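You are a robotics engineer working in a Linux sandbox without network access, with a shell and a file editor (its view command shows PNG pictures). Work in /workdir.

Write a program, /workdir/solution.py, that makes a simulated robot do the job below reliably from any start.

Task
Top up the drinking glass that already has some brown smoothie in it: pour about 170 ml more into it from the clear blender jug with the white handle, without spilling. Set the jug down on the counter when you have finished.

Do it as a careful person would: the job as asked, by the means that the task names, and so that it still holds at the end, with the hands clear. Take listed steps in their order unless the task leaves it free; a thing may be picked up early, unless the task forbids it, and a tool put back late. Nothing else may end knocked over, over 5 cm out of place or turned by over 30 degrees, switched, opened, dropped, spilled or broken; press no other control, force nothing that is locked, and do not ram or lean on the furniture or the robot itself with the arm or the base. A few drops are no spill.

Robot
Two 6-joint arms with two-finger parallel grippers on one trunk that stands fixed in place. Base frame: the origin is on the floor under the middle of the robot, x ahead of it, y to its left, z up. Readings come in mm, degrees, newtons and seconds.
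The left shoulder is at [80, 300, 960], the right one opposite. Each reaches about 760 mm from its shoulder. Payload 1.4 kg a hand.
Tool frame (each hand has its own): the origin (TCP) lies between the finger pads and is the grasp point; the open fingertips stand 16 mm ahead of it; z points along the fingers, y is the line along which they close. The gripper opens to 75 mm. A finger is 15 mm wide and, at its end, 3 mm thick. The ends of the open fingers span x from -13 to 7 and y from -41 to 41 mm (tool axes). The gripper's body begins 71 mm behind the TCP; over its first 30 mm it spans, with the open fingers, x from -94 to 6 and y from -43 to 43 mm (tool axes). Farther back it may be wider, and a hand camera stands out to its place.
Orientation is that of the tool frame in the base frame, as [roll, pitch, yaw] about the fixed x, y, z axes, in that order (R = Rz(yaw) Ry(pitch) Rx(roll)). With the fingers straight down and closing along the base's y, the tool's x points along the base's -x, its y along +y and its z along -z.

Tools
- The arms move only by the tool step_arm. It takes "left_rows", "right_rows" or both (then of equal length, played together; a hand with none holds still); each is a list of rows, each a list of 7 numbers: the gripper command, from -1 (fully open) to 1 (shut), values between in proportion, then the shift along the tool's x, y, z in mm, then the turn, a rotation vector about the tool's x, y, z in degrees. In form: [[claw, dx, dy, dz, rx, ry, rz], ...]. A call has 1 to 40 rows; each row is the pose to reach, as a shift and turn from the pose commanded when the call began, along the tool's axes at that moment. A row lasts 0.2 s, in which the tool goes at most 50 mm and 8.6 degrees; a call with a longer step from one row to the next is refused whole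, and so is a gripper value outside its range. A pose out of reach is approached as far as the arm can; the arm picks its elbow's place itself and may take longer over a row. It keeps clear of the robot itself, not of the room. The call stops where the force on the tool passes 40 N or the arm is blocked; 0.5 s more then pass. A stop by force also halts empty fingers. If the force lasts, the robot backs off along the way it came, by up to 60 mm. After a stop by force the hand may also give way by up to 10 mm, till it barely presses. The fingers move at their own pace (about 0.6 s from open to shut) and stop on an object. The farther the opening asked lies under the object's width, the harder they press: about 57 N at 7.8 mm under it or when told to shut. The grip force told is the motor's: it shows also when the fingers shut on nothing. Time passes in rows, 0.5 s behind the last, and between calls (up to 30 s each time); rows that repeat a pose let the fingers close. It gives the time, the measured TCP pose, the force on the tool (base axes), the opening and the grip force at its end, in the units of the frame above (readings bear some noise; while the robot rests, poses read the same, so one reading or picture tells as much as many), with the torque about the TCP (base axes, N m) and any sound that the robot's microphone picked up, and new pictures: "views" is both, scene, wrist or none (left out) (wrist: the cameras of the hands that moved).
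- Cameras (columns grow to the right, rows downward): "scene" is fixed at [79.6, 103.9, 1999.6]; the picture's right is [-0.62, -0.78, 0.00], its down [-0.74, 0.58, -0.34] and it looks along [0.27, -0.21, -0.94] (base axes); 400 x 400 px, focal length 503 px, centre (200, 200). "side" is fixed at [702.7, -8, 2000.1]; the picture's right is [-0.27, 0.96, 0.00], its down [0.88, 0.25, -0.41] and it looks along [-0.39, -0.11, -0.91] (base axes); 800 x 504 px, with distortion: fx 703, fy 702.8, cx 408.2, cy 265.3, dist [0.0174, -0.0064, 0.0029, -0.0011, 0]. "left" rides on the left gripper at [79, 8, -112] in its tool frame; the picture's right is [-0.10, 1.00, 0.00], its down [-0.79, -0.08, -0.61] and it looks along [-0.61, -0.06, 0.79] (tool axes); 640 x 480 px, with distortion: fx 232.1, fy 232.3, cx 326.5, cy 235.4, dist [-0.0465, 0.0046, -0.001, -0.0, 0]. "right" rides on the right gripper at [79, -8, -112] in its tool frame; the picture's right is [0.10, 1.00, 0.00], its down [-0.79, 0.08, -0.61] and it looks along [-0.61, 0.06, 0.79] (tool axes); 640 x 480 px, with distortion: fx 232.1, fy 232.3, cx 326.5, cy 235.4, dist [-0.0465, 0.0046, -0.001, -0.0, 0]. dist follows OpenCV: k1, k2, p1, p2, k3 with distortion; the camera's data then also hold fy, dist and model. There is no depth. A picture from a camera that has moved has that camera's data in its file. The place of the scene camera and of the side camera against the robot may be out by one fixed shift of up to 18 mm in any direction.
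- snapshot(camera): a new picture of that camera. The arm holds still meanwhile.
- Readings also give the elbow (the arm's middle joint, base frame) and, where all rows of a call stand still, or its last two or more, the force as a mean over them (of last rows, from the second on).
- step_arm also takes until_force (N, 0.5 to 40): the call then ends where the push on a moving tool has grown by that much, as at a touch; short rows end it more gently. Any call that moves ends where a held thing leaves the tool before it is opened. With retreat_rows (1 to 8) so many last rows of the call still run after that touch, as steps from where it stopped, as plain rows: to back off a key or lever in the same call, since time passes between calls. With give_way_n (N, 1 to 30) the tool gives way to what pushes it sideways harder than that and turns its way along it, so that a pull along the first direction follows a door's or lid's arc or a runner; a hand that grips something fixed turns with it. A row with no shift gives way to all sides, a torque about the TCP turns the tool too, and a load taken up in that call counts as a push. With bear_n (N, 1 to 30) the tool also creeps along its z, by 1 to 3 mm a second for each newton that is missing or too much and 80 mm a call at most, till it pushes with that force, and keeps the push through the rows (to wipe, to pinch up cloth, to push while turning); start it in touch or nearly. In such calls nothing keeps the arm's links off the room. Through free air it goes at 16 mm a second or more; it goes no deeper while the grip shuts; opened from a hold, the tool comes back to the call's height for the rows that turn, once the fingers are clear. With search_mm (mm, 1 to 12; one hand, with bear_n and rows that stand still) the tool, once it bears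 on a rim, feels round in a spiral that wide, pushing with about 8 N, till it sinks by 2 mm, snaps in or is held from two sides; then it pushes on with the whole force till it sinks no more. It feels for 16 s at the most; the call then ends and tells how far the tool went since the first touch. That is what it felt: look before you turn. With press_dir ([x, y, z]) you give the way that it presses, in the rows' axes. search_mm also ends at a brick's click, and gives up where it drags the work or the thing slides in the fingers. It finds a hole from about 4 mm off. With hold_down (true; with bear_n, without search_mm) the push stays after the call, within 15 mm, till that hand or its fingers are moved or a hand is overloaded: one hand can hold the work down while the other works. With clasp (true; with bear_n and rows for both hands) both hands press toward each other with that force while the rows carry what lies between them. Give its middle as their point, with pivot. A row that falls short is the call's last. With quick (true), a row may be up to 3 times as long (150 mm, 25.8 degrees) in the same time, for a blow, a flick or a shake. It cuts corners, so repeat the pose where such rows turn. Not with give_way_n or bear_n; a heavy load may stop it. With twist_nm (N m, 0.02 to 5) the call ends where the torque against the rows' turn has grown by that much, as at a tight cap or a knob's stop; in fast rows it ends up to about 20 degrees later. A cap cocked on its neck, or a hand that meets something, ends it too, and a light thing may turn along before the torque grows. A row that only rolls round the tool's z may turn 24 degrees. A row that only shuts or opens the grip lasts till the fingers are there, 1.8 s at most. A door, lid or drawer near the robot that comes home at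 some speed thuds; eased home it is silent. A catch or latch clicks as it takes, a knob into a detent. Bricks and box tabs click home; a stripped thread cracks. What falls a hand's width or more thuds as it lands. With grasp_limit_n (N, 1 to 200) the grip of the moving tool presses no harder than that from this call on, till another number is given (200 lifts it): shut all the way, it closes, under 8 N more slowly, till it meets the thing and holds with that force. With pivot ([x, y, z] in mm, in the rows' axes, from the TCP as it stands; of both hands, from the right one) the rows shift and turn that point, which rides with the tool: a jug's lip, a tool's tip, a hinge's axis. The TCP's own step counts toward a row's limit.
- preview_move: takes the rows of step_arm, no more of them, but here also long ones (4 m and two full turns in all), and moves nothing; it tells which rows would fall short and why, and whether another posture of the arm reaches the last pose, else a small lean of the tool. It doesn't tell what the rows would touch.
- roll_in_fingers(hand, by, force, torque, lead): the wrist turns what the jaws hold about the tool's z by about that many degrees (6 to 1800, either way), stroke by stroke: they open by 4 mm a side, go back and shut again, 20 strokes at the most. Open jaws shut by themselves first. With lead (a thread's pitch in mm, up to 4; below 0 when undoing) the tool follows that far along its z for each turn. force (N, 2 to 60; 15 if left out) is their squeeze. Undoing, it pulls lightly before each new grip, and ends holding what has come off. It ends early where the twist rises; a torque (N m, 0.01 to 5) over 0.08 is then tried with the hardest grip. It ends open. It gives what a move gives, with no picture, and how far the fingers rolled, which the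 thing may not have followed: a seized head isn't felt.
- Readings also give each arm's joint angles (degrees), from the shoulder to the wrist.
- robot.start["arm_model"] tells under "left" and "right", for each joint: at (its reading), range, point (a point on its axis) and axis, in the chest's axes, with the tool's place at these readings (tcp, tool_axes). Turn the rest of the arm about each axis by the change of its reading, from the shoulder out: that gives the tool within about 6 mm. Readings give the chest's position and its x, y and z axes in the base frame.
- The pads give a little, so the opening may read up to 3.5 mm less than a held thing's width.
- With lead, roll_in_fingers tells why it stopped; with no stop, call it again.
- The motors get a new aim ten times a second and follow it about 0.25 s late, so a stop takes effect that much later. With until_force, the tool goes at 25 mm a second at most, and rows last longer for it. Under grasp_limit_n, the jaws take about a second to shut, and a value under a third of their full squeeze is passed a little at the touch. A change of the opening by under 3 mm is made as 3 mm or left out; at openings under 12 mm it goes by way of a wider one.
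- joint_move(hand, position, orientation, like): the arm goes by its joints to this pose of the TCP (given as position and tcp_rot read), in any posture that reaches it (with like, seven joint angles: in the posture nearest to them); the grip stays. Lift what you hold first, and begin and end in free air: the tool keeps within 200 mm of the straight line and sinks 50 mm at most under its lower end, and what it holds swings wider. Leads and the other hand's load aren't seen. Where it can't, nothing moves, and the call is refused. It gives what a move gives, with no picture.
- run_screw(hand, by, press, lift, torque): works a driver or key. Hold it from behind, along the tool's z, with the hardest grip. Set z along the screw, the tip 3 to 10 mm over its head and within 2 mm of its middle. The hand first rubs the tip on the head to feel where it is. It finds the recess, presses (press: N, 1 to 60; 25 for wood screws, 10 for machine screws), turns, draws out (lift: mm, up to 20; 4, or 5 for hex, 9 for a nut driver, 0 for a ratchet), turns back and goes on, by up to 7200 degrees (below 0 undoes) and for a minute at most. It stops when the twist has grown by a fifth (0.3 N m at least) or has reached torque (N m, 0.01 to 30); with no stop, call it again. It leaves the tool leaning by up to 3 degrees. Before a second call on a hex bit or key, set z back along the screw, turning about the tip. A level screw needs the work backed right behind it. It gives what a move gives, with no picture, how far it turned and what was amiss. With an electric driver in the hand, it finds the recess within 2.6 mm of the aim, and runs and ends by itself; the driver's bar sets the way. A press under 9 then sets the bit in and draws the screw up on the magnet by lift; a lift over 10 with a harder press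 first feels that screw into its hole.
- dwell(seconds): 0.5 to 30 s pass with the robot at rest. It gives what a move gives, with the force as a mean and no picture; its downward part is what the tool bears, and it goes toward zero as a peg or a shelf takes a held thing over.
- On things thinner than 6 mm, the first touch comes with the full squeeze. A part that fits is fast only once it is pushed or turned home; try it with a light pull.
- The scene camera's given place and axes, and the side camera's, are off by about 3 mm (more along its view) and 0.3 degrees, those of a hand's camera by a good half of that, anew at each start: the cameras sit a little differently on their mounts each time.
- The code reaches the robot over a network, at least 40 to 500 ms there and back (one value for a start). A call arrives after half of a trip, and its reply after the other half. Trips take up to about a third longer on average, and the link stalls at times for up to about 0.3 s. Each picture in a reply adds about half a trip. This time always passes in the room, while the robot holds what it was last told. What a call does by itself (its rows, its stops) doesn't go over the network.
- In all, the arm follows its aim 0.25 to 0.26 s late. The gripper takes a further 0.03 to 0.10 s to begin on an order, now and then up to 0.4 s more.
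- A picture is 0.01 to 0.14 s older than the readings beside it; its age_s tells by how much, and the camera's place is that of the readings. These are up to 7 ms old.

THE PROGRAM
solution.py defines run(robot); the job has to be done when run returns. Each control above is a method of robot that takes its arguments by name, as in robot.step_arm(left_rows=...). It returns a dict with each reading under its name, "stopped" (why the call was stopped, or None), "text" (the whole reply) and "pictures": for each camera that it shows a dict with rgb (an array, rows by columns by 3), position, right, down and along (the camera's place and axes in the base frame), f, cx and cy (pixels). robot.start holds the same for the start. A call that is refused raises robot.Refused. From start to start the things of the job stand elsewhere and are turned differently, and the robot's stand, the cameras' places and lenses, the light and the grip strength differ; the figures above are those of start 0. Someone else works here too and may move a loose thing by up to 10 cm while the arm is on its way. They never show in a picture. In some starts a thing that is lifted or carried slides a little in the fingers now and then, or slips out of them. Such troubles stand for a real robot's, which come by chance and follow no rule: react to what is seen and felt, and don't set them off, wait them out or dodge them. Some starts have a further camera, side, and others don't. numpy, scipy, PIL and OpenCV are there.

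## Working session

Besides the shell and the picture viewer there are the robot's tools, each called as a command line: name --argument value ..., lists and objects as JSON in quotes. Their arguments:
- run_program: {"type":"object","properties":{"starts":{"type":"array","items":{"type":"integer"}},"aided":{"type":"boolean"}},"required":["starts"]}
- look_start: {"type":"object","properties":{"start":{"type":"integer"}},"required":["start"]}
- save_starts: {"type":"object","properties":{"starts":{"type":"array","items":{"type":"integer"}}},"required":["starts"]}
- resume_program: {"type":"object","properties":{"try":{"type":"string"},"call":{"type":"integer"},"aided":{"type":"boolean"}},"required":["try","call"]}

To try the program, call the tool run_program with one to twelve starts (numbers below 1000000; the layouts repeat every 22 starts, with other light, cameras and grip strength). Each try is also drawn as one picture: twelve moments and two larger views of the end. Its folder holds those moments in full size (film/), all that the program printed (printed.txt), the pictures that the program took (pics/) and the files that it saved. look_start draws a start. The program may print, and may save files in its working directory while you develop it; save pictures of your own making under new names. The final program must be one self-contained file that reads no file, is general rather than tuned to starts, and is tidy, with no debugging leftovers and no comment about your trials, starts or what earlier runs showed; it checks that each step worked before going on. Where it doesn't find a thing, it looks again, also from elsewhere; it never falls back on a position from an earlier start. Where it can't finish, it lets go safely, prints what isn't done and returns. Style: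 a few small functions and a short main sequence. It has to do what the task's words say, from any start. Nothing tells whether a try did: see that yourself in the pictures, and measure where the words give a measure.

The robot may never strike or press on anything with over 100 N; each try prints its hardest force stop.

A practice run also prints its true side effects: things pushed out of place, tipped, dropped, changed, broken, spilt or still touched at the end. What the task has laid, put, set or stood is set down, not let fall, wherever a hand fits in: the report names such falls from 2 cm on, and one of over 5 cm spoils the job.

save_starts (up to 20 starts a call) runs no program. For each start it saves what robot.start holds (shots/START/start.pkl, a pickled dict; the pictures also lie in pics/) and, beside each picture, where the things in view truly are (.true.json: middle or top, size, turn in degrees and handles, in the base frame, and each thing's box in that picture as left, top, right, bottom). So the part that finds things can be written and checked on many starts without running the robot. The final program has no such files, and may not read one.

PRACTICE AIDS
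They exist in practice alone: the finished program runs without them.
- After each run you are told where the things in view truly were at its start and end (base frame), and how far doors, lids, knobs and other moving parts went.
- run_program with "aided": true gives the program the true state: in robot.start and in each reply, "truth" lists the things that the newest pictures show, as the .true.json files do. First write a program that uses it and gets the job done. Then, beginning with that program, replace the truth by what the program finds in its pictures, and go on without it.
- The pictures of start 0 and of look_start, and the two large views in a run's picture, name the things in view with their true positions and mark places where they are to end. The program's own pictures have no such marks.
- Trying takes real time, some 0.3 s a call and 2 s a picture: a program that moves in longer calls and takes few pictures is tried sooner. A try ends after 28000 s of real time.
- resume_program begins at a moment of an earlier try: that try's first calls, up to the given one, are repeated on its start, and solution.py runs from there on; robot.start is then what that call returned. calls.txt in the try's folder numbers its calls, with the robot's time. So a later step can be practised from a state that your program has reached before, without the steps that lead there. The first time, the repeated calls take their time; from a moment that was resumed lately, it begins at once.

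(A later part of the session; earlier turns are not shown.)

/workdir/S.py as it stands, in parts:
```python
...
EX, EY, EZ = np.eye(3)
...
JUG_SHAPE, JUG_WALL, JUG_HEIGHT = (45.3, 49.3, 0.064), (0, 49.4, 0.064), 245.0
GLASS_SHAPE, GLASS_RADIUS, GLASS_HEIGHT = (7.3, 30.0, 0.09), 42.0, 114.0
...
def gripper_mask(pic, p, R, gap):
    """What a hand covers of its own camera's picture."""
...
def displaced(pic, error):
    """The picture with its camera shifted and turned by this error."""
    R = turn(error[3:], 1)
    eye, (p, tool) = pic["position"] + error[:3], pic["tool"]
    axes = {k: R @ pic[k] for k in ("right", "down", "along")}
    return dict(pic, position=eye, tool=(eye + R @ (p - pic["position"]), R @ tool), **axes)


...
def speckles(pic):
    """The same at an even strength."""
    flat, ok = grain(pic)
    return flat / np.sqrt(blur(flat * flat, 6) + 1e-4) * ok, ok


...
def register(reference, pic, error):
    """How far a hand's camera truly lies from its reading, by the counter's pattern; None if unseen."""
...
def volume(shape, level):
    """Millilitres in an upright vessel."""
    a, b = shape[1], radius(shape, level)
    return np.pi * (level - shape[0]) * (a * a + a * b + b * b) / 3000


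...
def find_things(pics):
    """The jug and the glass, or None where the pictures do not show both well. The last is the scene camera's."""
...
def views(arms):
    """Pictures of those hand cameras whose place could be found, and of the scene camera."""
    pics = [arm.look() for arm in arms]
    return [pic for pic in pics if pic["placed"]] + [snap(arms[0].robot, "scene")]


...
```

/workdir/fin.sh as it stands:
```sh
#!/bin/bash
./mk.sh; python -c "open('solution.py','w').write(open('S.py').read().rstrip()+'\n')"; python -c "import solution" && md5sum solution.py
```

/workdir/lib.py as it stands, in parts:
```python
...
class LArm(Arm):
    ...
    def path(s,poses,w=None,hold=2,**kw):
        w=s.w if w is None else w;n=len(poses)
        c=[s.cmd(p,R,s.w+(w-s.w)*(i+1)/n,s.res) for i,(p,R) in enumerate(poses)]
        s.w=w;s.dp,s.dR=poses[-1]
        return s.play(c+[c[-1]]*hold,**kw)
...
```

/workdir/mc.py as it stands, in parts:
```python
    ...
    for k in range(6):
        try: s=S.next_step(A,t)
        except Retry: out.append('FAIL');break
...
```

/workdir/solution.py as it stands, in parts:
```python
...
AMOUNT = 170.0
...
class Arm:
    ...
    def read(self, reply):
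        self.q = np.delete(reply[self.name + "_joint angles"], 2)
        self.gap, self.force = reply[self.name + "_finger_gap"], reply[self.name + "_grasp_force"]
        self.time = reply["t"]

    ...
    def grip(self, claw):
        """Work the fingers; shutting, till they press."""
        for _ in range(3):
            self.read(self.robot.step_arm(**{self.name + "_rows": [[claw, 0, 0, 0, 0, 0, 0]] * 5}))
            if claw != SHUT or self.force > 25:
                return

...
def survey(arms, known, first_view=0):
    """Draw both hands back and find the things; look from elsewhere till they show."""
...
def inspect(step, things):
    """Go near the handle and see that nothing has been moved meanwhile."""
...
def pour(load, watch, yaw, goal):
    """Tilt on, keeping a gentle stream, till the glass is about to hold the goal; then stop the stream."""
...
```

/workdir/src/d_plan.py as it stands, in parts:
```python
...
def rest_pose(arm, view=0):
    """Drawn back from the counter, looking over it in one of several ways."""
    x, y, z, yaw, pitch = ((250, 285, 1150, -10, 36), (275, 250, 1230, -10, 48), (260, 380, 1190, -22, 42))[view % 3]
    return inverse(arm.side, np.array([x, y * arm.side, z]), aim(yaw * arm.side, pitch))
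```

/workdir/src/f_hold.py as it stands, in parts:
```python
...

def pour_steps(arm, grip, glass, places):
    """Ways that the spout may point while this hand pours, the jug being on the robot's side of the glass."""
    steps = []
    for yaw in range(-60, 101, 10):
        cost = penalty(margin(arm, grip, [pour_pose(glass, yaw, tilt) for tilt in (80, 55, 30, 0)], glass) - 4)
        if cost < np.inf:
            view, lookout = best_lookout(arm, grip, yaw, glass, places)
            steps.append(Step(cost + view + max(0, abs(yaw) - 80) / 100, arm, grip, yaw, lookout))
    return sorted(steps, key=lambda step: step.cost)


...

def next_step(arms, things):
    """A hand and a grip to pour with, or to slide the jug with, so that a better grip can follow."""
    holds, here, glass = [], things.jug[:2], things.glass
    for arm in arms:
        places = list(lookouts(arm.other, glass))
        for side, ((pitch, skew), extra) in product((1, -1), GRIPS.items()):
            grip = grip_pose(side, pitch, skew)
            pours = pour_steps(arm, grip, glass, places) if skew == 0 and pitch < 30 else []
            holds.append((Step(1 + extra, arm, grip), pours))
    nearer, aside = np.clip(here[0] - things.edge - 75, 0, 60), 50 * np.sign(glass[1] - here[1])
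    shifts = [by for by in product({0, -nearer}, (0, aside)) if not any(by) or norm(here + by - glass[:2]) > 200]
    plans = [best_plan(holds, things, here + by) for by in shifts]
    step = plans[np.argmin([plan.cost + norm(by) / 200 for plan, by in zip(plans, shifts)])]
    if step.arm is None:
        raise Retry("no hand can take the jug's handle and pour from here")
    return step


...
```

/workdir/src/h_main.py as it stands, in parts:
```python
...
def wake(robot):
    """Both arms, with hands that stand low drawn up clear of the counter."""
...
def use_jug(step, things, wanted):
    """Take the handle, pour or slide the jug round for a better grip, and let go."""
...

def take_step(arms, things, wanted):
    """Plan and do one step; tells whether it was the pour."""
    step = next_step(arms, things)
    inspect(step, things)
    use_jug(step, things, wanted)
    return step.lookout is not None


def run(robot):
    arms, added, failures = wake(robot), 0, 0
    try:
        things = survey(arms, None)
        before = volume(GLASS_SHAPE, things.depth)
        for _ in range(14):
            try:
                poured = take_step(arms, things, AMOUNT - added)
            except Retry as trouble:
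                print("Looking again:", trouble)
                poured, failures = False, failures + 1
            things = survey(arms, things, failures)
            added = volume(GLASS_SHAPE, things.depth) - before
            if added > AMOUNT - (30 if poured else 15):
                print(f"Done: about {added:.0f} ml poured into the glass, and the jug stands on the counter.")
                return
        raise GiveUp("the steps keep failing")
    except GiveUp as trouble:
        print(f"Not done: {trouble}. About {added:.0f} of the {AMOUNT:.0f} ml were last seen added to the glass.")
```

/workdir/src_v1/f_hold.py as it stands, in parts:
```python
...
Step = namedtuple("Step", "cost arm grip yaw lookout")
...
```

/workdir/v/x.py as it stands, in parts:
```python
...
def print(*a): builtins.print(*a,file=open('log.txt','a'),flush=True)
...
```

```bash
cd /workdir && python - <<'E'
def sub(f,a,b):
    s=open(f).read(); assert s.count(a)==1,(f,a,s.count(a)); open(f,'w').write(s.replace(a,b))
sub('src/d_plan.py','(275, 250, 1230, -10, 48), (260, 380, 1190, -22, 42)','(270, 240, 1200, -5, 39), (255, 350, 1130, -20, 34)')
sub('src/d_plan.py' if 'def pour_steps' in open('src/d_plan.py').read() else 'src/f_hold.py','def pour_steps(arm, grip, glass, places):','def pour_steps(arm, grip, glass, places, failed):')
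f='src/f_hold.py'
sub(f,'''            steps.append(Step(cost + view + max(0, abs(yaw) - 80) / 100, arm, grip, yaw, lookout))
''','''            cost += max(0, abs(yaw) - 80) / 100 + 0.2 * sum(step.arm is arm and step.yaw == yaw for step in failed)
            steps.append(Step(cost + view, arm, grip, yaw, lookout))
''')
sub(f,'''def next_step(arms, things):
    """A hand and a grip to pour with, or to slide the jug with, so that a better grip can follow."""
''','''def next_step(arms, things, failed):
    """A hand and a grip to pour with, or to slide the jug with for a better grip; what has failed costs more."""
''')
sub(f,'''            pours = pour_steps(arm, grip, glass, places) if skew == 0 and pitch < 30 else []
''','''            pours = pour_steps(arm, grip, glass, places, failed) if skew == 0 and pitch < 30 else []
            extra += 0.2 * sum(step.arm is arm and np.allclose(step.grip[1], grip[1]) for step in failed)
''')
f='src/h_main.py'
sub(f,'''def take_step(arms, things, wanted):
    """Plan and do one step; tells whether it was the pour."""
    step = next_step(arms, things)
    inspect(step, things)
    use_jug(step, things, wanted)
    return step.lookout is not None
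''','''def take_step(arms, things, wanted, failed):
    """Plan and do one step, noting it if it fails; tells whether it was a pour that went through."""
    step = Step(0)
    try:
        step = next_step(arms, things, failed)
        inspect(step, things)
        use_jug(step, things, wanted)
    except Retry as trouble:
        print("Looking again:", trouble)
        failed.append(step)
        return False
    return step.lookout is not None
''')
sub(f,'''    arms, added, failures = wake(robot), 0, 0
''','''    arms, added, failed = wake(robot), 0, []
''')
sub(f,'''            try:
                poured = take_step(arms, things, AMOUNT - added)
            except Retry as trouble:
                print("Looking again:", trouble)
                poured, failures = False, failures + 1
            things = survey(arms, things, failures)
''','''            poured = take_step(arms, things, AMOUNT - added, failed)
            things = survey(arms, things, len(failed))
''')
sub('mc.py','S.next_step(A,t)','S.next_step(A,t,[])')
E
./fin.sh; awk 'length>120' solution.py; python -m pyflakes solution.py 2>/dev/null; cat src/e_see.py
```

```text
fa6c0ca34b47fbaf344ea491e787f81d  solution.py
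# Finding the jug and the glass --------------------------------------------------------------------

HANDLE_CURVE = CubicSpline(np.arange(12), np.insert(HANDLE_KNOTS, 1, 0, axis=1))
HANDLE, HANDLE_WAY = HANDLE_CURVE(np.arange(0.5, 10.6, 0.5)), unit(HANDLE_CURVE(np.arange(0.5, 10.6, 0.5), 1))


def radius(shape, z):
    return shape[1] + shape[2] * (z - shape[0])


def volume(shape, level):
    """Millilitres in an upright vessel."""
    a, b = shape[1], radius(shape, level)
    return np.pi * (level - shape[0]) * (a * a + a * b + b * b) / 3000


def wall(shape, angles, z):
    r = radius(shape, z)
    return np.stack(np.broadcast_arrays(r * np.cos(angles), r * np.sin(angles), z), -1)


def arc(shape, angles, height):
    """Points along a vessel's wall at height(angle), and their way there."""
    here, ahead = (wall(shape, a, height(a)) for a in (angles, angles + 0.01))
    return np.c_[here, unit(ahead - here)]


def sides(shape, angles, z):
    """Points on a vessel's wall, and the way up the wall."""
    here = wall(shape, angles, z)
    return np.c_[here, wall(shape, angles, z + 1) - here]


def column_outline(eye, up, level, shape=JUG_SHAPE):
    """Outline of the smoothie in a vessel's own axes: sides, floor, and the surface's near and far edge."""
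    def surface(angles):
        lean = up[0] * np.cos(angles) + up[1] * np.sin(angles)
        return np.maximum((level - lean * radius(shape, 0)) / (up[2] + shape[2] * lean), shape[0])

    facing, fan = np.arctan2(eye[1], eye[0]), np.linspace(-0.8, 0.8, 9)
    half = np.arccos(min(radius(shape, level) / np.hypot(*eye[:2]), 0.7))
    angles = facing + np.repeat([half, -half], 6)
    z = shape[0] + (surface(angles) - shape[0]) * np.tile(np.linspace(0.08, 0.92, 6), 2)
    return np.vstack([sides(shape, angles, z),
                      arc(shape, facing + fan * half, lambda _: shape[0]),
                      arc(shape, facing + fan * half, surface),
                      arc(shape, facing + np.pi + fan * (np.pi - half), surface)])


def handle_outline(eye, *_):
    """Both edges of the handle. Like every outline: rows of a point and the line's way there."""
    out = unit(np.cross(HANDLE_WAY, HANDLE - eye))
    out = out * np.hypot(7 * norm(out[:, ::2]), 10 * out[:, 1])[:, None]
    return np.vstack([np.c_[HANDLE + out, HANDLE_WAY], np.c_[HANDLE - out, HANDLE_WAY]])


def jug_outline(eye, up, level):
    """The jug's handle and its smoothie."""
    return np.vstack([handle_outline(eye), column_outline(eye, up, level)])


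def whole_jug_outline(eye, up, level):
    """The same with the clear wall's sides, rim and foot."""
    facing, half = np.arctan2(eye[1], eye[0]), np.arccos(min(60 / np.hypot(*eye[:2]), 0.7))
    return np.vstack([jug_outline(eye, up, level),
                      sides(JUG_WALL, facing + np.repeat([half, -half], 8), np.tile(np.linspace(10, 225, 8), 2)),
                      arc(JUG_WALL, np.linspace(0.6, 2 * np.pi - 0.6, 12), lambda _: JUG_HEIGHT),
                      arc(JUG_WALL, facing + np.linspace(-0.8, 0.8, 5) * half, lambda _: 0)])


def glass_outline(eye, up, level):
    """The glass's smoothie and its rim."""
    angles = np.arange(14) * np.pi / 7 + np.arctan2(eye[1], eye[0])
    rim = arc((0, GLASS_RADIUS, 0), angles, lambda _: GLASS_HEIGHT)
    return np.vstack([column_outline(eye, up, level, GLASS_SHAPE), rim])


def colours(pic):
    """Brightness and redness, on a log scale."""
    if "colours" not in pic:
        image = blur(np.log(pic["rgb"] + np.float32(8)), 0.7)
        pic["colours"] = np.dstack([image.mean(2), 1.5 * (image[..., 0] - image[..., 2])])
    return pic["colours"]


def draw(pic, outline, pose, level):
    """Pixels of an outline, and its way there."""
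    p, R = pose
    lines = outline((pic["position"] - p) @ R, R[2], level)
    uv = project(pic, p + lines[:, :3] @ R.T)
    return uv, project(pic, p + (lines[:, :3] + lines[:, 3:]) @ R.T) - uv


def edges(pic, uv, way, reach):
    """Edge strength across an outline, at steps of half a pixel out to reach pixels; and the way across."""
    across, steps = unit(way)[:, ::-1] * [1, -1], np.arange(-2 * reach - 2, 2 * reach + 3) / 2
    along = np.linspace(-4.5, 4.5, 7)[:, None, None] * way[:, None, None]
    spots = uv[:, None, None] + along + steps[:, None] * across[:, None, None]
    band = sample(colours(pic), spots).mean(1)
    strength = np.tanh(norm(band[:, 4:] - band[:, :-4]) / 0.15)
    seen = in_view(pic, spots[:, 3, 2:-2])
    usual = (strength * seen).sum(1, keepdims=True) / (seen.sum(1, keepdims=True) + 1e-6)
    return (strength - usual) * seen, across


def fit(pics, outline, pose, level, spread, pivot=np.zeros(3), reach=40):
    """Lay an outline on the pictures' edges. Spread: likely change of place, turn about pivot, and level."""
    def state(x):
        p, R = about(pivot, turn(x[3:6], 1))
        return compose(pose, (p + x[:3], R)), level + x[6]

    random, x, spread = np.random.default_rng(0), np.zeros(7), np.array(spread) + 1e-4
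    for scale in (1, 0.4, 0.15):
        tables, slopes = [], []
        for pic in pics:
            uv, way = draw(pic, outline, *state(x))
            table, across = edges(pic, uv, way, reach)
            moved = np.array([draw(pic, outline, *state(x + d))[0] for d in 0.1 * np.eye(7)])
            tables.append(table)
            slopes.append(20 * ((moved - uv) * across).sum(2))
        table, slope = np.vstack(tables), np.hstack(slopes)
        step, cover = np.zeros(7), np.diag(spread * scale) ** 2
        for soft in (6 * scale, 4 * scale, 3 * scale, 2 * scale, 1 * scale, 0.1):
            tries = random.multivariate_normal(step, cover, 800)
            spots = np.dstack(np.broadcast_arrays(tries @ slope + 2 * reach, np.arange(len(table))))
            scores = sample(cv2.GaussianBlur(table, (25, 1), soft), spots).sum(1)
            best = tries[np.argsort((((x + tries) / spread) ** 2).sum(1) / 4 - scores)[:30]]
            step, cover = best.mean(0), 1.5 * np.cov(best.T) + 0.03 * cover
        x = x + step
    return (*state(x), scores.max() / max(20, table.any(1).sum()))


def brownness(pic):
    """How much darker and redder than the counter each pixel is, from 0 to 1."""
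    near = MAP[100:330:5, 150:650:5]
    uv = project(pic, near)
    good = in_view(pic, uv) & (norm(near - pic["position"]) < 3.2 * (pic["position"][2] - COUNTER))
    light, red = np.moveaxis(colours(pic) - np.median(sample(blur(colours(pic), 2), uv)[good], 0), -1, 0)
    return np.clip(red / 0.3, 0, 1) * np.clip((-light - 0.1) / 0.4, 0, 1)


def column_map(pics, shape, level):
    """For places on the counter, how well a brown column there fits all the pictures."""
    places, total, count = MAP[50:350:4, 100:700:4], 0, 0.3
    r, middle = radius(shape, level), places + EZ * (shape[0] + level) / 2
    for pic in pics:
        brown = blur(brownness(pic), 1)
        view = unit(middle - pic["position"])
        right = unit(np.cross(view, EZ))
        up = np.cross(right, view)
        up = up * ((level - shape[0]) / 2 * up[..., 2:] + r * abs(view[..., 2:]))

        def mean(spots):
            return np.mean([sample(brown, project(pic, middle + a * r * right + b * up)) for a, b in spots], 0)

        inside = mean([(a, b) for a in (-0.75, -0.3, 0.3, 0.75) for b in (-0.5, 0, 0.5)])
        outside = mean([(1.35, 0), (-1.35, 0), (1.3, -0.6), (-1.3, -0.6), (0.5, -1.5), (-0.5, -1.5)])
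        seen = in_view(pic, project(pic, middle))
        total, count = total + seen * np.log(0.15 + inside * (1 - outside) ** 2), count + seen
    return places, np.exp((total + 0.3 * np.log(0.15)) / count) * (count > 2)


def find_columns(pics, outline, shape, levels, taken=()):
    """Places where a brown column of about one of these heights may stand, the best first: pose, level, score."""
    fits = []
    for level in levels:
        places, scores = column_map(pics, shape, level)
        for place in taken:
            scores[norm(places - place) < 100] = 0
        for _ in range(7):
            place = places[np.unravel_index(scores.argmax(), scores.shape)]
            scores[norm(places - place) < 40] = 0
            fits.append(fit(pics, outline, (place, np.eye(3)), level, [15, 15, 0, 0, 0, 0, 14]))
    fits.sort(key=lambda found: max(0, abs(found[1] - np.mean(levels)) - 35) / 50 - found[2])
    return [a for i, a in enumerate(fits) if all(norm(a[0][0] - b[0][0]) > 50 for b in fits[:i])]


def find_glass(pics, jug):
    return find_columns(pics, glass_outline, GLASS_SHAPE, (45, 80), [jug[0]])[0]


def jug_guesses(pics, place):
    """The few poses of a jug at this place in which its handle meets most edges."""
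    poses = [(place, turn(EZ, yaw)) for yaw in range(0, 360, 3)]
    scores = sum(np.array([edges(pic, *draw(pic, handle_outline, pose, 0), 8)[0][:, 14:19].max(1).mean()
                           for pose in poses]) for pic in pics)
    peaks = scores * (scores == maximum_filter1d(scores, 9, mode="wrap"))
    return [poses[i] for i in np.argsort(-peaks)[:4]]


def best_fit(fits):
    return max(fits, key=lambda found: found[2])


def find_things(pics):
    """The jug and the glass, or None where the pictures do not show both well. The last is the scene camera's."""
    jug, level, good = best_fit(fit(pics, whole_jug_outline, pose, level, [5, 5, 0, 0, 0, 4, 4])
                                for column, level, _ in find_columns(pics, column_outline, JUG_SHAPE, (72, 92))[:3]
                                for pose in jug_guesses(pics, column[0]))
    glass, depth, fair = find_glass(pics, jug)
    if good < 0.24 or fair < 0.3:
        return None
    return Things(stance(jug), level, glass[0], depth, counter_edge(pics[-1]))
```

run_program --starts '[129846,392817,908520,87374,712893,514432,679156,896057,325621,792479,380878,967169]'

```text
start 129846: the program ran to its end; ended at 255 s after 280 calls; force stops 0; side effects: none; picture: runs/055_start129846/film.png
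truly, at the start (base frame, mm): blender jug middle [509.0, -165.0, 1063.0], turned 91.0 degrees; patterned glass middle [541.0, 142.0, 997.0], turned 66.0 degrees; top left drawer middle [624.0, 445.0, 813.0], slid to 0.0 (shut 0.0, open 475.0); pulse button middle [653.0, 540.0, 986.0], slid to -0.0 (shut 0.0, open 4.0)
truly, at the end (base frame, mm): blender jug middle [512.0, -164.0, 1063.0], turned 91.0 degrees; patterned glass middle [541.0, 142.0, 997.0], turned 66.0 degrees
truly, parts that move: top left drawer slides from 0 (shut) to 475 (open) mm: 0 at the start, 0 to 0 on the way, 0 at the end; pulse button slides from 0 (shut) to 4 (open) mm: -0 at the start, -0 to -0 on the way, -0 at the end
Done: about 179 ml poured into the glass, and the jug stands on the counter.

start 392817: the program ran to its end; ended at 167 s after 298 calls; force stops 0; side effects: none; picture: runs/055_start392817/film.png
truly, at the start (base frame, mm): blender jug middle [583.0, -163.0, 1063.0], turned 55.0 degrees; patterned glass middle [698.0, 181.0, 997.0], turned 56.0 degrees; top left drawer middle [624.0, 445.0, 813.0], slid to 0.0 (shut 0.0, open 475.0); pulse button middle [653.0, 540.0, 986.0], slid to -0.0 (shut 0.0, open 4.0)
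truly, at the end (base frame, mm): blender jug middle [586.0, -156.0, 1063.0], turned 56.0 degrees; patterned glass middle [698.0, 181.0, 997.0], turned 56.0 degrees
truly, parts that move: top left drawer slides from 0 (shut) to 475 (open) mm: 0 at the start, 0 to 0 on the way, 0 at the end; pulse button slides from 0 (shut) to 4 (open) mm: -0 at the start, -0 to -0 on the way, -0 at the end
Done: about 175 ml poured into the glass, and the jug stands on the counter.

start 908520: the program ran to its end; ended at 215 s after 321 calls; force stops 0; side effects: none; picture: runs/055_start908520/film.png
truly, at the start (base frame, mm): blender jug middle [572.0, -111.0, 1063.0], turned 115.0 degrees; patterned glass middle [646.0, 198.0, 997.0], turned 170.0 degrees; top left drawer middle [674.0, 445.0, 813.0], slid to 0.0 (shut 0.0, open 475.0); right counter cupboard door middle [477.0, -379.0, 530.0], turned to 0.0 degrees (shut 0.0, open 108.0)
truly, at the end (base frame, mm): blender jug middle [547.0, -109.0, 1063.0], turned 59.0 degrees; patterned glass middle [646.0, 198.0, 997.0], turned 170.0 degrees
truly, parts that move: top left drawer slides from 0 (shut) to 475 (open) mm: 0 at the start, 0 to 0 on the way, 0 at the end; right counter cupboard door turns from 0 (shut) to 108 (open) degrees: 0 at the start, 0 to 0 on the way, 0 at the end
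Done: about 173 ml poured into the glass, and the jug stands on the counter.

start 87374: the program ran to its end; ended at 161 s after 302 calls; force stops 0; side effects: none; picture: runs/055_start87374/film.png
truly, at the start (base frame, mm): blender jug middle [615.0, -85.0, 1063.0], turned 15.0 degrees; patterned glass middle [547.0, 169.0, 997.0], turned 123.0 degrees; top left drawer middle [624.0, 445.0, 813.0], slid to 0.0 (shut 0.0, open 475.0); pulse button middle [653.0, 540.0, 986.0], slid to -0.0 (shut 0.0, open 4.0)
truly, at the end (base frame, mm): blender jug middle [621.0, -84.0, 1063.0], turned 15.0 degrees; patterned glass middle [547.0, 169.0, 997.0], turned 123.0 degrees
truly, parts that move: top left drawer slides from 0 (shut) to 475 (open) mm: 0 at the start, 0 to 0 on the way, 0 at the end; pulse button slides from 0 (shut) to 4 (open) mm: -0 at the start, -0 to -0 on the way, -0 at the end
Done: about 159 ml poured into the glass, and the jug stands on the counter.

start 712893: the program ran to its end; ended at 345 s after 353 calls; force stops 0; side effects: none; picture: runs/055_start712893/film.png
truly, at the start (base frame, mm): blender jug middle [640.0, -109.0, 1063.0], turned -102.0 degrees; patterned glass middle [597.0, 157.0, 997.0], turned -31.0 degrees; right counter cupboard door middle [527.0, -279.0, 530.0], turned to 0.0 degrees (shut 0.0, open 108.0)
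truly, at the end (base frame, mm): blender jug middle [529.0, -75.0, 1063.0], turned -7.0 degrees; patterned glass middle [597.0, 157.0, 997.0], turned -31.0 degrees
truly, parts that move: right counter cupboard door turns from 0 (shut) to 108 (open) degrees: 0 at the start, 0 to 0 on the way, 0 at the end
Looking again: the handle does not sit firmly in the fingers
Done: about 170 ml poured into the glass, and the jug stands on the counter.

start 514432: the program ran to its end; ended at 272 s after 317 calls; force stops 0; side effects: none; picture: runs/055_start514432/film.png
truly, at the start (base frame, mm): blender jug middle [499.0, -85.0, 1063.0], turned -112.0 degrees; patterned glass middle [467.0, 123.0, 997.0], turned -110.0 degrees; top left drawer middle [574.0, 495.0, 813.0], slid to 0.0 (shut 0.0, open 475.0); pulse button middle [603.0, 590.0, 986.0], slid to -0.0 (shut 0.0, open 4.0); spinach leaf middle [643.0, -363.0, 960.0], turned -101.0 degrees; dish cloth middle [465.0, -828.0, 941.0], its own corners [[350.0, -784.0, 941.0], [351.0, -785.0, 943.0], [569.0, -769.0, 943.0], [569.0, -767.0, 941.0]], 52% lying open
truly, at the end (base frame, mm): blender jug middle [497.0, -89.0, 1063.0], turned -111.0 degrees; patterned glass middle [467.0, 123.0, 997.0], turned -110.0 degrees; spinach leaf middle [643.0, -363.0, 960.0], turned -101.0 degrees
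truly, parts that move: top left drawer slides from 0 (shut) to 475 (open) mm: 0 at the start, 0 to 0 on the way, 0 at the end; pulse button slides from 0 (shut) to 4 (open) mm: -0 at the start, -0 to -0 on the way, -0 at the end
Done: about 166 ml poured into the glass, and the jug stands on the counter.

start 679156: the program ran to its end; ended at 152 s after 291 calls; force stops 0; side effects: none; picture: runs/055_start679156/film.png
truly, at the start (base frame, mm): blender jug middle [511.0, -63.0, 1063.0], turned -2.0 degrees; patterned glass middle [672.0, 222.0, 997.0], turned 171.0 degrees; top left drawer middle [624.0, 495.0, 813.0], slid to 0.0 (shut 0.0, open 475.0)
truly, at the end (base frame, mm): blender jug middle [513.0, -58.0, 1063.0], turned -1.0 degrees; patterned glass middle [672.0, 222.0, 997.0], turned 171.0 degrees
truly, parts that move: top left drawer slides from 0 (shut) to 475 (open) mm: 0 at the start, 0 to 0 on the way, 0 at the end
Done: about 178 ml poured into the glass, and the jug stands on the counter.

start 896057: the program ran to its end; ended at 374 s after 484 calls; force stops 0; side effects: none; picture: runs/055_start896057/film.png
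truly, at the start (base frame, mm): blender jug middle [550.0, -117.0, 1063.0], turned 7.0 degrees; patterned glass middle [524.0, 96.0, 997.0], turned -57.0 degrees; pulse button middle [603.0, 490.0, 986.0], slid to -0.0 (shut 0.0, open 4.0); top left drawer middle [574.0, 395.0, 813.0], slid to 0.0 (shut 0.0, open 475.0); blender speed dial middle [597.0, 550.0, 993.0], turned to 0.0 degrees (shut 0.0, open 135.0); spinach leaf middle [643.0, -463.0, 960.0], turned -101.0 degrees; spinach leaf middle [656.0, -586.0, 958.0], turned -124.0 degrees; blender base middle [697.0, 525.0, 1005.0], turned -90.0 degrees
truly, at the end (base frame, mm): blender jug middle [567.0, -107.0, 1063.0], turned 12.0 degrees; patterned glass middle [524.0, 96.0, 997.0], turned -57.0 degrees; pulse button middle [603.0, 490.0, 986.0], slid to -0.0 (shut 0.0, open 4.0); blender speed dial middle [597.0, 550.0, 993.0], turned to 0.0 degrees (shut 0.0, open 135.0); spinach leaf middle [643.0, -463.0, 960.0], turned -101.0 degrees
truly, parts that move: pulse button slides from 0 (shut) to 4 (open) mm: -0 at the start, -0 to -0 on the way, -0 at the end; top left drawer slides from 0 (shut) to 475 (open) mm: 0 at the start, 0 to 0 on the way, 0 at the end; blender speed dial turns from 0 (shut) to 135 (open) degrees: 0 at the start, 0 to 0 on the way, 0 at the end; drive coupling turns from 0 (shut) to 360 (open) degrees: 0 at the start, 0 to 0 on the way, 0 at the end
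Looking again: the jug has slid in the fingers
Looking again: the handle does not sit firmly in the fingers
Done: about 165 ml poured into the glass, and the jug stands on the counter.

start 325621: the program ran to its end; ended at 227 s after 318 calls; force stops 0; side effects: none; picture: runs/055_start325621/film.png
truly, at the start (base frame, mm): blender jug middle [493.0, -170.0, 1063.0], turned 82.0 degrees; patterned glass middle [627.0, 173.0, 997.0], turned -30.0 degrees; top left drawer middle [574.0, 495.0, 813.0], slid to 0.0 (shut 0.0, open 475.0); pulse button middle [603.0, 590.0, 986.0], slid to -0.0 (shut 0.0, open 4.0); spinach leaf middle [643.0, -363.0, 960.0], turned -101.0 degrees; spinach leaf middle [656.0, -486.0, 958.0], turned -124.0 degrees; dish cloth middle [465.0, -828.0, 941.0], its own corners [[350.0, -784.0, 941.0], [351.0, -785.0, 943.0], [569.0, -769.0, 943.0], [569.0, -767.0, 941.0]], 52% lying open
truly, at the end (base frame, mm): blender jug middle [475.0, -162.0, 1063.0], turned 54.0 degrees; patterned glass middle [627.0, 173.0, 997.0], turned -30.0 degrees; spinach leaf middle [643.0, -363.0, 960.0], turned -101.0 degrees
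truly, parts that move: top left drawer slides from 0 (shut) to 475 (open) mm: 0 at the start, 0 to 0 on the way, 0 at the end; pulse button slides from 0 (shut) to 4 (open) mm: -0 at the start, -0 to -0 on the way, -0 at the end
Done: about 167 ml poured into the glass, and the jug stands on the counter.

start 792479: the program ran to its end; ended at 146 s after 268 calls; force stops 0; side effects: none; picture: runs/055_start792479/film.png
truly, at the start (base frame, mm): blender jug middle [554.0, -248.0, 1063.0], turned 96.0 degrees; patterned glass middle [562.0, 20.0, 997.0], turned 63.0 degrees; top left drawer middle [674.0, 395.0, 813.0], slid to 0.0 (shut 0.0, open 475.0); right counter cupboard door middle [477.0, -429.0, 530.0], turned to 0.0 degrees (shut 0.0, open 108.0); second left drawer middle [674.0, 395.0, 662.0], slid to 0.0 (shut 0.0, open 475.0)
truly, at the end (base frame, mm): blender jug middle [552.0, -248.0, 1063.0], turned 100.0 degrees; patterned glass middle [562.0, 20.0, 997.0], turned 63.0 degrees
truly, parts that move: top left drawer slides from 0 (shut) to 475 (open) mm: 0 at the start, 0 to 0 on the way, 0 at the end; right counter cupboard door turns from 0 (shut) to 108 (open) degrees: 0 at the start, 0 to 0 on the way, 0 at the end; second left drawer slides from 0 (shut) to 475 (open) mm: 0 at the start, 0 to 0 on the way, 0 at the end
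Done: about 162 ml poured into the glass, and the jug stands on the counter.

start 380878: the program ran to its end; ended at 185 s after 327 calls; force stops 0; side effects: none; picture: runs/055_start380878/film.png
truly, at the start (base frame, mm): blender jug middle [594.0, -164.0, 1063.0], turned -105.0 degrees; patterned glass middle [587.0, 124.0, 997.0], turned -7.0 degrees; top left drawer middle [624.0, 445.0, 813.0], slid to 0.0 (shut 0.0, open 475.0); pulse button middle [653.0, 540.0, 986.0], slid to -0.0 (shut 0.0, open 4.0)
truly, at the end (base frame, mm): blender jug middle [595.0, -163.0, 1063.0], turned -105.0 degrees; patterned glass middle [587.0, 124.0, 997.0], turned -7.0 degrees
truly, parts that move: top left drawer slides from 0 (shut) to 475 (open) mm: 0 at the start, 0 to 0 on the way, 0 at the end; pulse button slides from 0 (shut) to 4 (open) mm: -0 at the start, -0 to -0 on the way, -0 at the end; blender speed dial turns from 0 (shut) to 135 (open) degrees: 0 at the start, 0 to 0 on the way, 0 at the end; drive coupling turns from 0 (shut) to 360 (open) degrees: 0 at the start, 0 to 0 on the way, 0 at the end
Done: about 170 ml poured into the glass, and the jug stands on the counter.

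start 967169: the program ran to its end; ended at 370 s after 358 calls; force stops 0; side effects: none; picture: runs/055_start967169/film.png
truly, at the start (base frame, mm): blender jug middle [640.0, -109.0, 1063.0], turned -102.0 degrees; patterned glass middle [597.0, 157.0, 997.0], turned -31.0 degrees; right counter cupboard door middle [527.0, -279.0, 530.0], turned to 0.0 degrees (shut 0.0, open 108.0)
truly, at the end (base frame, mm): blender jug middle [543.0, -115.0, 1063.0], turned 5.0 degrees; patterned glass middle [597.0, 157.0, 997.0], turned -31.0 degrees
truly, parts that move: right counter cupboard door turns from 0 (shut) to 108 (open) degrees: 0 at the start, 0 to 0 on the way, 0 at the end
Done: about 174 ml poured into the glass, and the jug stands on the counter.
```

View /workdir/runs/055_start896057/film.png

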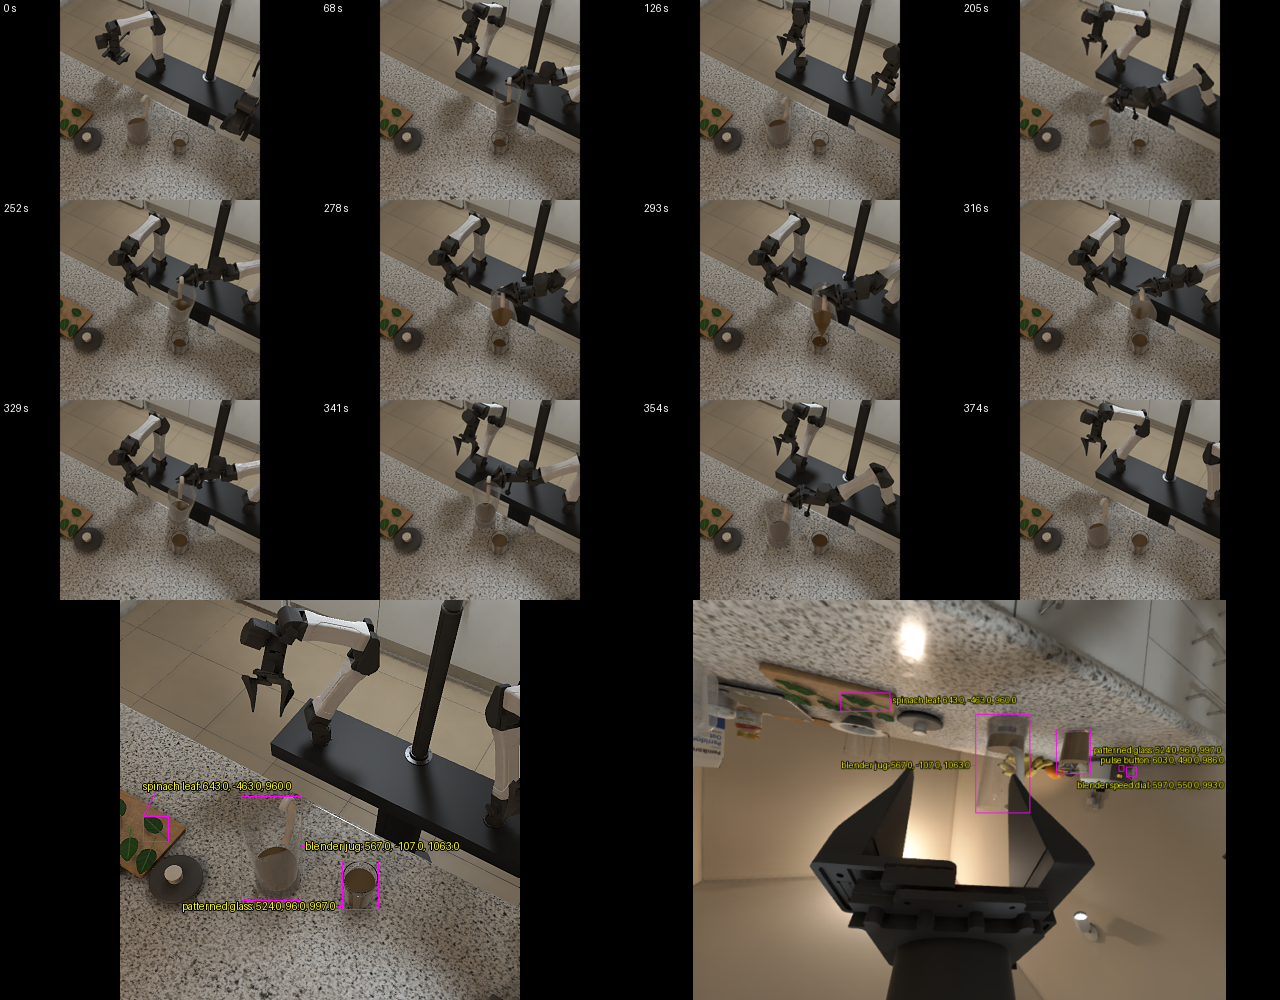

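```bash
cd /workdir && cp solution.py good_055.py && cat amt.py && ls runs/055_start896057 runs/055_start896057/film && ls runs/055_start896057/pics | wc -l; df -h . | tail -1
```

```text
import sys,glob,re,numpy as np
np.set_printoptions(precision=1,suppress=True,linewidth=200)
A=[]
for d in sorted(sum([glob.glob(f'runs/{a}*') for a in sys.argv[1:]],[])):
    s=open(d+'/log.txt').read();m=re.search(r'POUR brim \S+ have (\d+) goal (\d+)',s);f=re.search(r'filled \S+ ml (\d+)',s);e=re.search(r'glass \+(\d+) jug -(\d+)',s)
    if not(m and f and e) or '039_start5' in d or d[5:8]=='041' and int(e[1])>190: continue
    ml=[int(x) for x in re.findall(r' ml (\d+) tilt',s)]
    A.append([ml[0],int(m[1]),int(m[2]),int(f[1]),int(e[1]),int(e[2])]);
    if len(sys.argv)<3: print(d[5:],A[-1],ml[-6:])
A=np.array(A,float);first,have,goal,filled,g,j=A.T;print(len(A),A.mean(0),A.std(0))
for n,x in dict(own=filled-have,own_first=filled-first,survey=filled-goal+170,const=filled-100,glass=g).items(): print(n,'vs jug',(x-j).mean().round(1),(x-j).std().round(1),'vs glass',(x-g).mean().round(1),(x-g).std().round(1))
print('overshoot',(filled-goal).mean(),(filled-goal).std())
runs/055_start896057:
calls.txt
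film
film.png
pics
printed.txt
solution.py

runs/055_start896057/film:
00_0s.png
01_68s.png
02_126s.png
03_205s.png
04_252s.png
05_278s.png
06_293s.png
07_316s.png
08_329s.png
09_341s.png
10_354s.png
11_374s.png
504
/dev/vda        252G   18G   64G  22% /
```

```bash
cd /workdir && cat src/b_cam.py && ls runs/055_start896057/pics | head -20 && ls runs/055_start896057/pics | tail -8 && cat runs/055_start896057/pics/$(ls runs/055_start896057/pics | tail -2 | head -1) && head -12 runs/055_start896057/calls.txt | cut -c1-250
```

```text
# Pictures, and where their cameras are ------------------------------------------------------------

def snap(robot, camera):
    return robot.snapshot(camera=camera)["pictures"][camera]


def project(pic, points):
    d = np.asarray(points) - pic["position"]
    z = np.maximum(d @ pic["along"], 0.2 * norm(d))
    x, y = d @ pic["right"] / z, d @ pic["down"] / z
    k1, k2, p1, p2, k3 = pic.get("dist", np.zeros(5))
    r = x * x + y * y
    x, y = x * k + 2 * p1 * x * y + p2 * (r + 2 * x * x), y * k + p1 * (r + 2 * y * y) + 2 * p2 * x * y
    return np.stack([pic["cx"] + pic["f"] * x, pic["cy"] + pic.get("fy", pic["f"]) * y], -1)


def sample(image, uv):
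    flat = uv.astype(np.float32).reshape(-1, uv.shape[-2], 2)
    out = cv2.remap(image, flat, None, cv2.INTER_LINEAR, borderMode=cv2.BORDER_REPLICATE)
    return out.reshape(uv.shape[:-1] + image.shape[2:])


def in_view(pic, uv):
    """Pixels that lie in the picture and are not hidden by the robot."""
    u, v = uv[..., 0], uv[..., 1]
    height, width = pic["rgb"].shape[:2]
    ok = (u > 2) & (u < width - 3) & (v > 2) & (v < height - 3)
    return ok & (sample(pic["hidden"], uv) == 0) if "hidden" in pic else ok


def gripper_mask(pic, p, R, gap):
    """What a hand covers of its own camera's picture."""
    mask = np.zeros(pic["rgb"].shape[:2], np.uint8)
    mask[296:, 140:510] = 255
    finger = np.array([(8, -1, 17), (-13, -1, 17), (8, 4, 17), (8, -1, -71), (8, 24, -62), (-60, -1, -40)])
    for sign in (1, -1):
        corners = p + (finger + [0, gap / 2, 0]) * [1, sign, 1] @ R.T
        cv2.fillConvexPoly(mask, cv2.convexHull(project(pic, corners).astype(np.int32)), 255)
    return cv2.dilate(mask, np.ones((7, 7), np.uint8))


def hide(pic, body):
    """The picture with what these balls cover marked as hidden."""
    mask = np.zeros(pic["rgb"].shape[:2], np.uint8) + pic.get("hidden", 0)
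    for *centre, size in body:
        depth = (centre - pic["position"]) @ pic["along"]
        if depth > 0.3 * norm(centre - pic["position"]):
            cv2.circle(mask, project(pic, centre).astype(int).tolist(), int(size * pic["f"] / depth), 255, -1)
    return dict(pic, hidden=mask)


def displaced(pic, error):
    """The picture with its camera shifted and turned by this error."""
    R = turn(error[3:], 1)
    eye, (p, tool) = pic["position"] + error[:3], pic["tool"]
    axes = {k: R @ pic[k] for k in ("right", "down", "along")}
    return dict(pic, position=eye, tool=(eye + R @ (p - pic["position"]), R @ tool), **axes)


def blur(image, sigma):
    return cv2.GaussianBlur(image, (0, 0), sigma)


def grain(pic):
    """The counter's pattern as seen from above, and where the picture shows it well."""
    uv, reach = project(pic, MAP), norm(MAP - pic["position"])
    ok = in_view(pic, uv) & (reach**2 < 7 * pic["f"] * (pic["position"][2] - COUNTER))
    flat = sample(np.log(cv2.cvtColor(pic["rgb"], cv2.COLOR_RGB2GRAY) + np.float32(10)), uv)
    return blur(flat, 1.3 if "tool" in pic else 0.7) - blur(flat, 4), ok


def speckles(pic):
    """The same at an even strength."""
    flat, ok = grain(pic)
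    return flat / np.sqrt(blur(flat * flat, 6) + 1e-4) * ok, ok


def counter_edge(pic):
    """How far ahead of the robot the counter's pattern begins."""
    flat, ok = grain(pic)
    strength = np.ma.median(np.ma.array(abs(np.gradient(flat, axis=1)), mask=~ok)[:260, 200:600], 1).filled(0)
    return MAP[np.cumsum(strength - 0.5 * np.median(strength[150:])).argmin(), 0, 0]


def match_speckles(reference, pic, search, half=14):
    """Places on the counter as the picture has them, and as the reference has them."""
    flat, ok = speckles(pic)
    ok = cv2.erode((ok & reference[1]).astype(np.uint8), np.ones((2 * half - 3,) * 2, np.uint8))
    pairs = []
    for i, j in (np.argwhere(ok[half:-half:half, half:-half:half]) + 1) * half:
        i0, j0 = max(0, i - half - search), max(0, j - half - search)
        area = reference[0][i0:i + half + search + 1, j0:j + half + search + 1]
        c = cv2.matchTemplate(area, flat[i - half:i + half + 1, j - half:j + half + 1], cv2.TM_CCOEFF_NORMED)
        a, b = np.unravel_index(c.argmax(), c.shape)
        if c[a, b] > 0.4 and 0 < a < c.shape[0] - 1 and 0 < b < c.shape[1] - 1:
            pairs.append((i, j, i0 + half + a + peak(*c[a - 1:a + 2, b]), j0 + half + b + peak(*c[a, b - 1:b + 2])))
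    pairs = np.reshape(pairs, (-1, 2, 2)) * CELL + MAP[0, 0, :2]
    return pairs[:, 0], pairs[:, 1]


def peak(left, middle, right):
    return 0.5 * (left - right) / (left - 2 * middle + right - 1e-9)


def register(reference, pic, error):
    """How far a hand's camera truly lies from its reading, by the counter's pattern; None if unseen."""
    for search in (40, 10, 4):
        guess = displaced(pic, error)
        seen, true = match_speckles(reference, guess, search)
        if len(seen) < 12:
            return None
        _, good = cv2.findHomography(seen, true, cv2.RANSAC, 4 if search > 20 else 2.5, maxIters=4000)
        if good is None:
            return None
        good = good.ravel() > 0
        rays = (np.c_[seen, np.full(len(seen), COUNTER)] - guess["position"])[good] @ turn(error[3:], 1)

        def misfit(e, start=error):
            r, eye = rays @ turn(e[3:], 1).T, pic["position"] + e[:3]
            hits = (eye + r * (COUNTER - eye[2]) / r[:, 2:])[:, :2]
            return np.r_[(hits - true[good]).ravel(), (e - start) / [15, 15, 15, 5, 5, 5]]

        error = least_squares(misfit, error, loss="soft_l1").x
    return error if good.sum() >= 30 and norm(error[:3]) < 50 and norm(error[3:]) < 15 else None


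000_left.json
000_left.png
000_right.json
000_right.png
000_scene.json
000_scene.png
000_side.json
000_side.png
006_left.json
006_left.png
007_right.json
007_right.png
008_scene.json
008_scene.png
013_left.json
013_left.png
014_right.json
014_right.png
015_scene.json
015_scene.png
486_left.json
486_left.png
496_left.json
496_left.png
497_right.json
497_right.png
498_scene.json
498_scene.png
{"position": [1071.6, 331.4, 2201.9], "right": [-0.5261, 0.8505, 0.0], "down": [0.6976, 0.4315, -0.572], "along": [-0.4864, -0.3009, -0.8203], "f": 549.5, "cx": 200.0, "cy": 200.0, "age_s": 0.031}1 1.6 s joint_move
2 2.7 s joint_move
3 3.9 s joint_move
4 5.0 s joint_move
5 5.2 s snapshot
6 5.8 s snapshot
7 6.5 s snapshot
8 16.1 s joint_move
9 17.2 s joint_move
10 18.4 s joint_move
11 18.6 s snapshot
12 19.2 s snapshot
```

```bash
cd /workdir && cat > chk.py <<'E'
"""Offline: glass gain and jug loss from first and last survey pictures of unaided runs; montage of end views."""
import sys,glob,json,os,re
from multiprocessing import Pool
os.environ['OMP_NUM_THREADS']='1'
from S import *
from PIL import Image
def load(f):
    d=json.load(open(f[:-3]+'json'));p={k:(np.array(v) if isinstance(v,list) else v) for k,v in d.items()}
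    p['rgb']=np.array(Image.open(f).convert('RGB'));return p
def hand(f,ref):
    p=load(f);s=1 if 'left' in f else -1
    C=np.array([[-0.10*s,1,0],[-0.79,-0.08*s,-0.61],[-0.61,-0.06*s,0.79]])
    U,_,V=np.linalg.svd(np.array([p['right'],p['down'],p['along']]).T@C);R=U@V
    t=p['position']-R@[79,8*s,-112]
    p=dict(p,tool=(t,R),hidden=gripper_mask(p,t,R,75 if int(os.path.basename(f)[:3])<14 else 47))
    for nod in (0,3,-3,6,-6):
        for yaw in (0,3,-3):
            e=register(ref,p,np.r_[0,0,0,nod*p['right']+yaw*EZ])
            if e is not None: return displaced(p,e)
def one(d):
    fs=sorted(glob.glob(d+'/pics/*.png'),key=lambda f:(int(os.path.basename(f).split('_')[0]),f))
    ref=speckles(load(d+'/pics/000_scene.png'))
    fs=[f for f in fs if '/000_' not in f];out=[]
    for trio in (fs[:3],fs[-3:]):
        pics=[p for p in (hand(f,ref) for f in trio[:2]) if p]+[load(trio[2])]
        out.append(find_things(pics))
    a,b=out
    if not(a and b): return d,None
    return d,[round(x) for x in (volume(GLASS_SHAPE,a.depth),volume(GLASS_SHAPE,b.depth)-volume(GLASS_SHAPE,a.depth),volume(JUG_SHAPE,a.level),volume(JUG_SHAPE,a.level)-volume(JUG_SHAPE,b.level))]
if __name__=='__main__':
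    ds=sorted(glob.glob(f'runs/{sys.argv[1]}_*'))
    with Pool(4) as P:
        for d,r in P.map(one,ds): print(d,'glass had, gained; jug had, lost',r)
    ims=[Image.open(d+'/film.png').crop((120,600,520,1000)).resize((330,330)) for d in ds]
    M=Image.new('RGB',(330*4,330*((len(ims)+3)//4)))
    for i,m in enumerate(ims): M.paste(m,(i%4*330,i//4*330))
    M.save('v/ends.png')
E
nproc; time python chk.py 055
```

```text
2
runs/055_start129846 glass had, gained; jug had, lost [106, 179, 513, 172]
runs/055_start325621 glass had, gained; jug had, lost [105, 167, 523, 156]
runs/055_start380878 glass had, gained; jug had, lost [106, 168, 529, 160]
runs/055_start392817 glass had, gained; jug had, lost [103, 175, 468, 164]
runs/055_start514432 glass had, gained; jug had, lost [106, 166, 418, 163]
runs/055_start679156 glass had, gained; jug had, lost [106, 176, 390, 175]
runs/055_start712893 glass had, gained; jug had, lost [108, 170, 419, 171]
runs/055_start792479 glass had, gained; jug had, lost [108, 162, 469, 161]
runs/055_start87374 glass had, gained; jug had, lost [104, 159, 446, 154]
runs/055_start896057 glass had, gained; jug had, lost [107, 165, 423, 164]
runs/055_start908520 glass had, gained; jug had, lost [105, 173, 527, 164]
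runs/055_start967169 glass had, gained; jug had, lost [107, 174, 506, 166]
real	1m3.555s
user	1m53.015s
sys	0m1.843s
```

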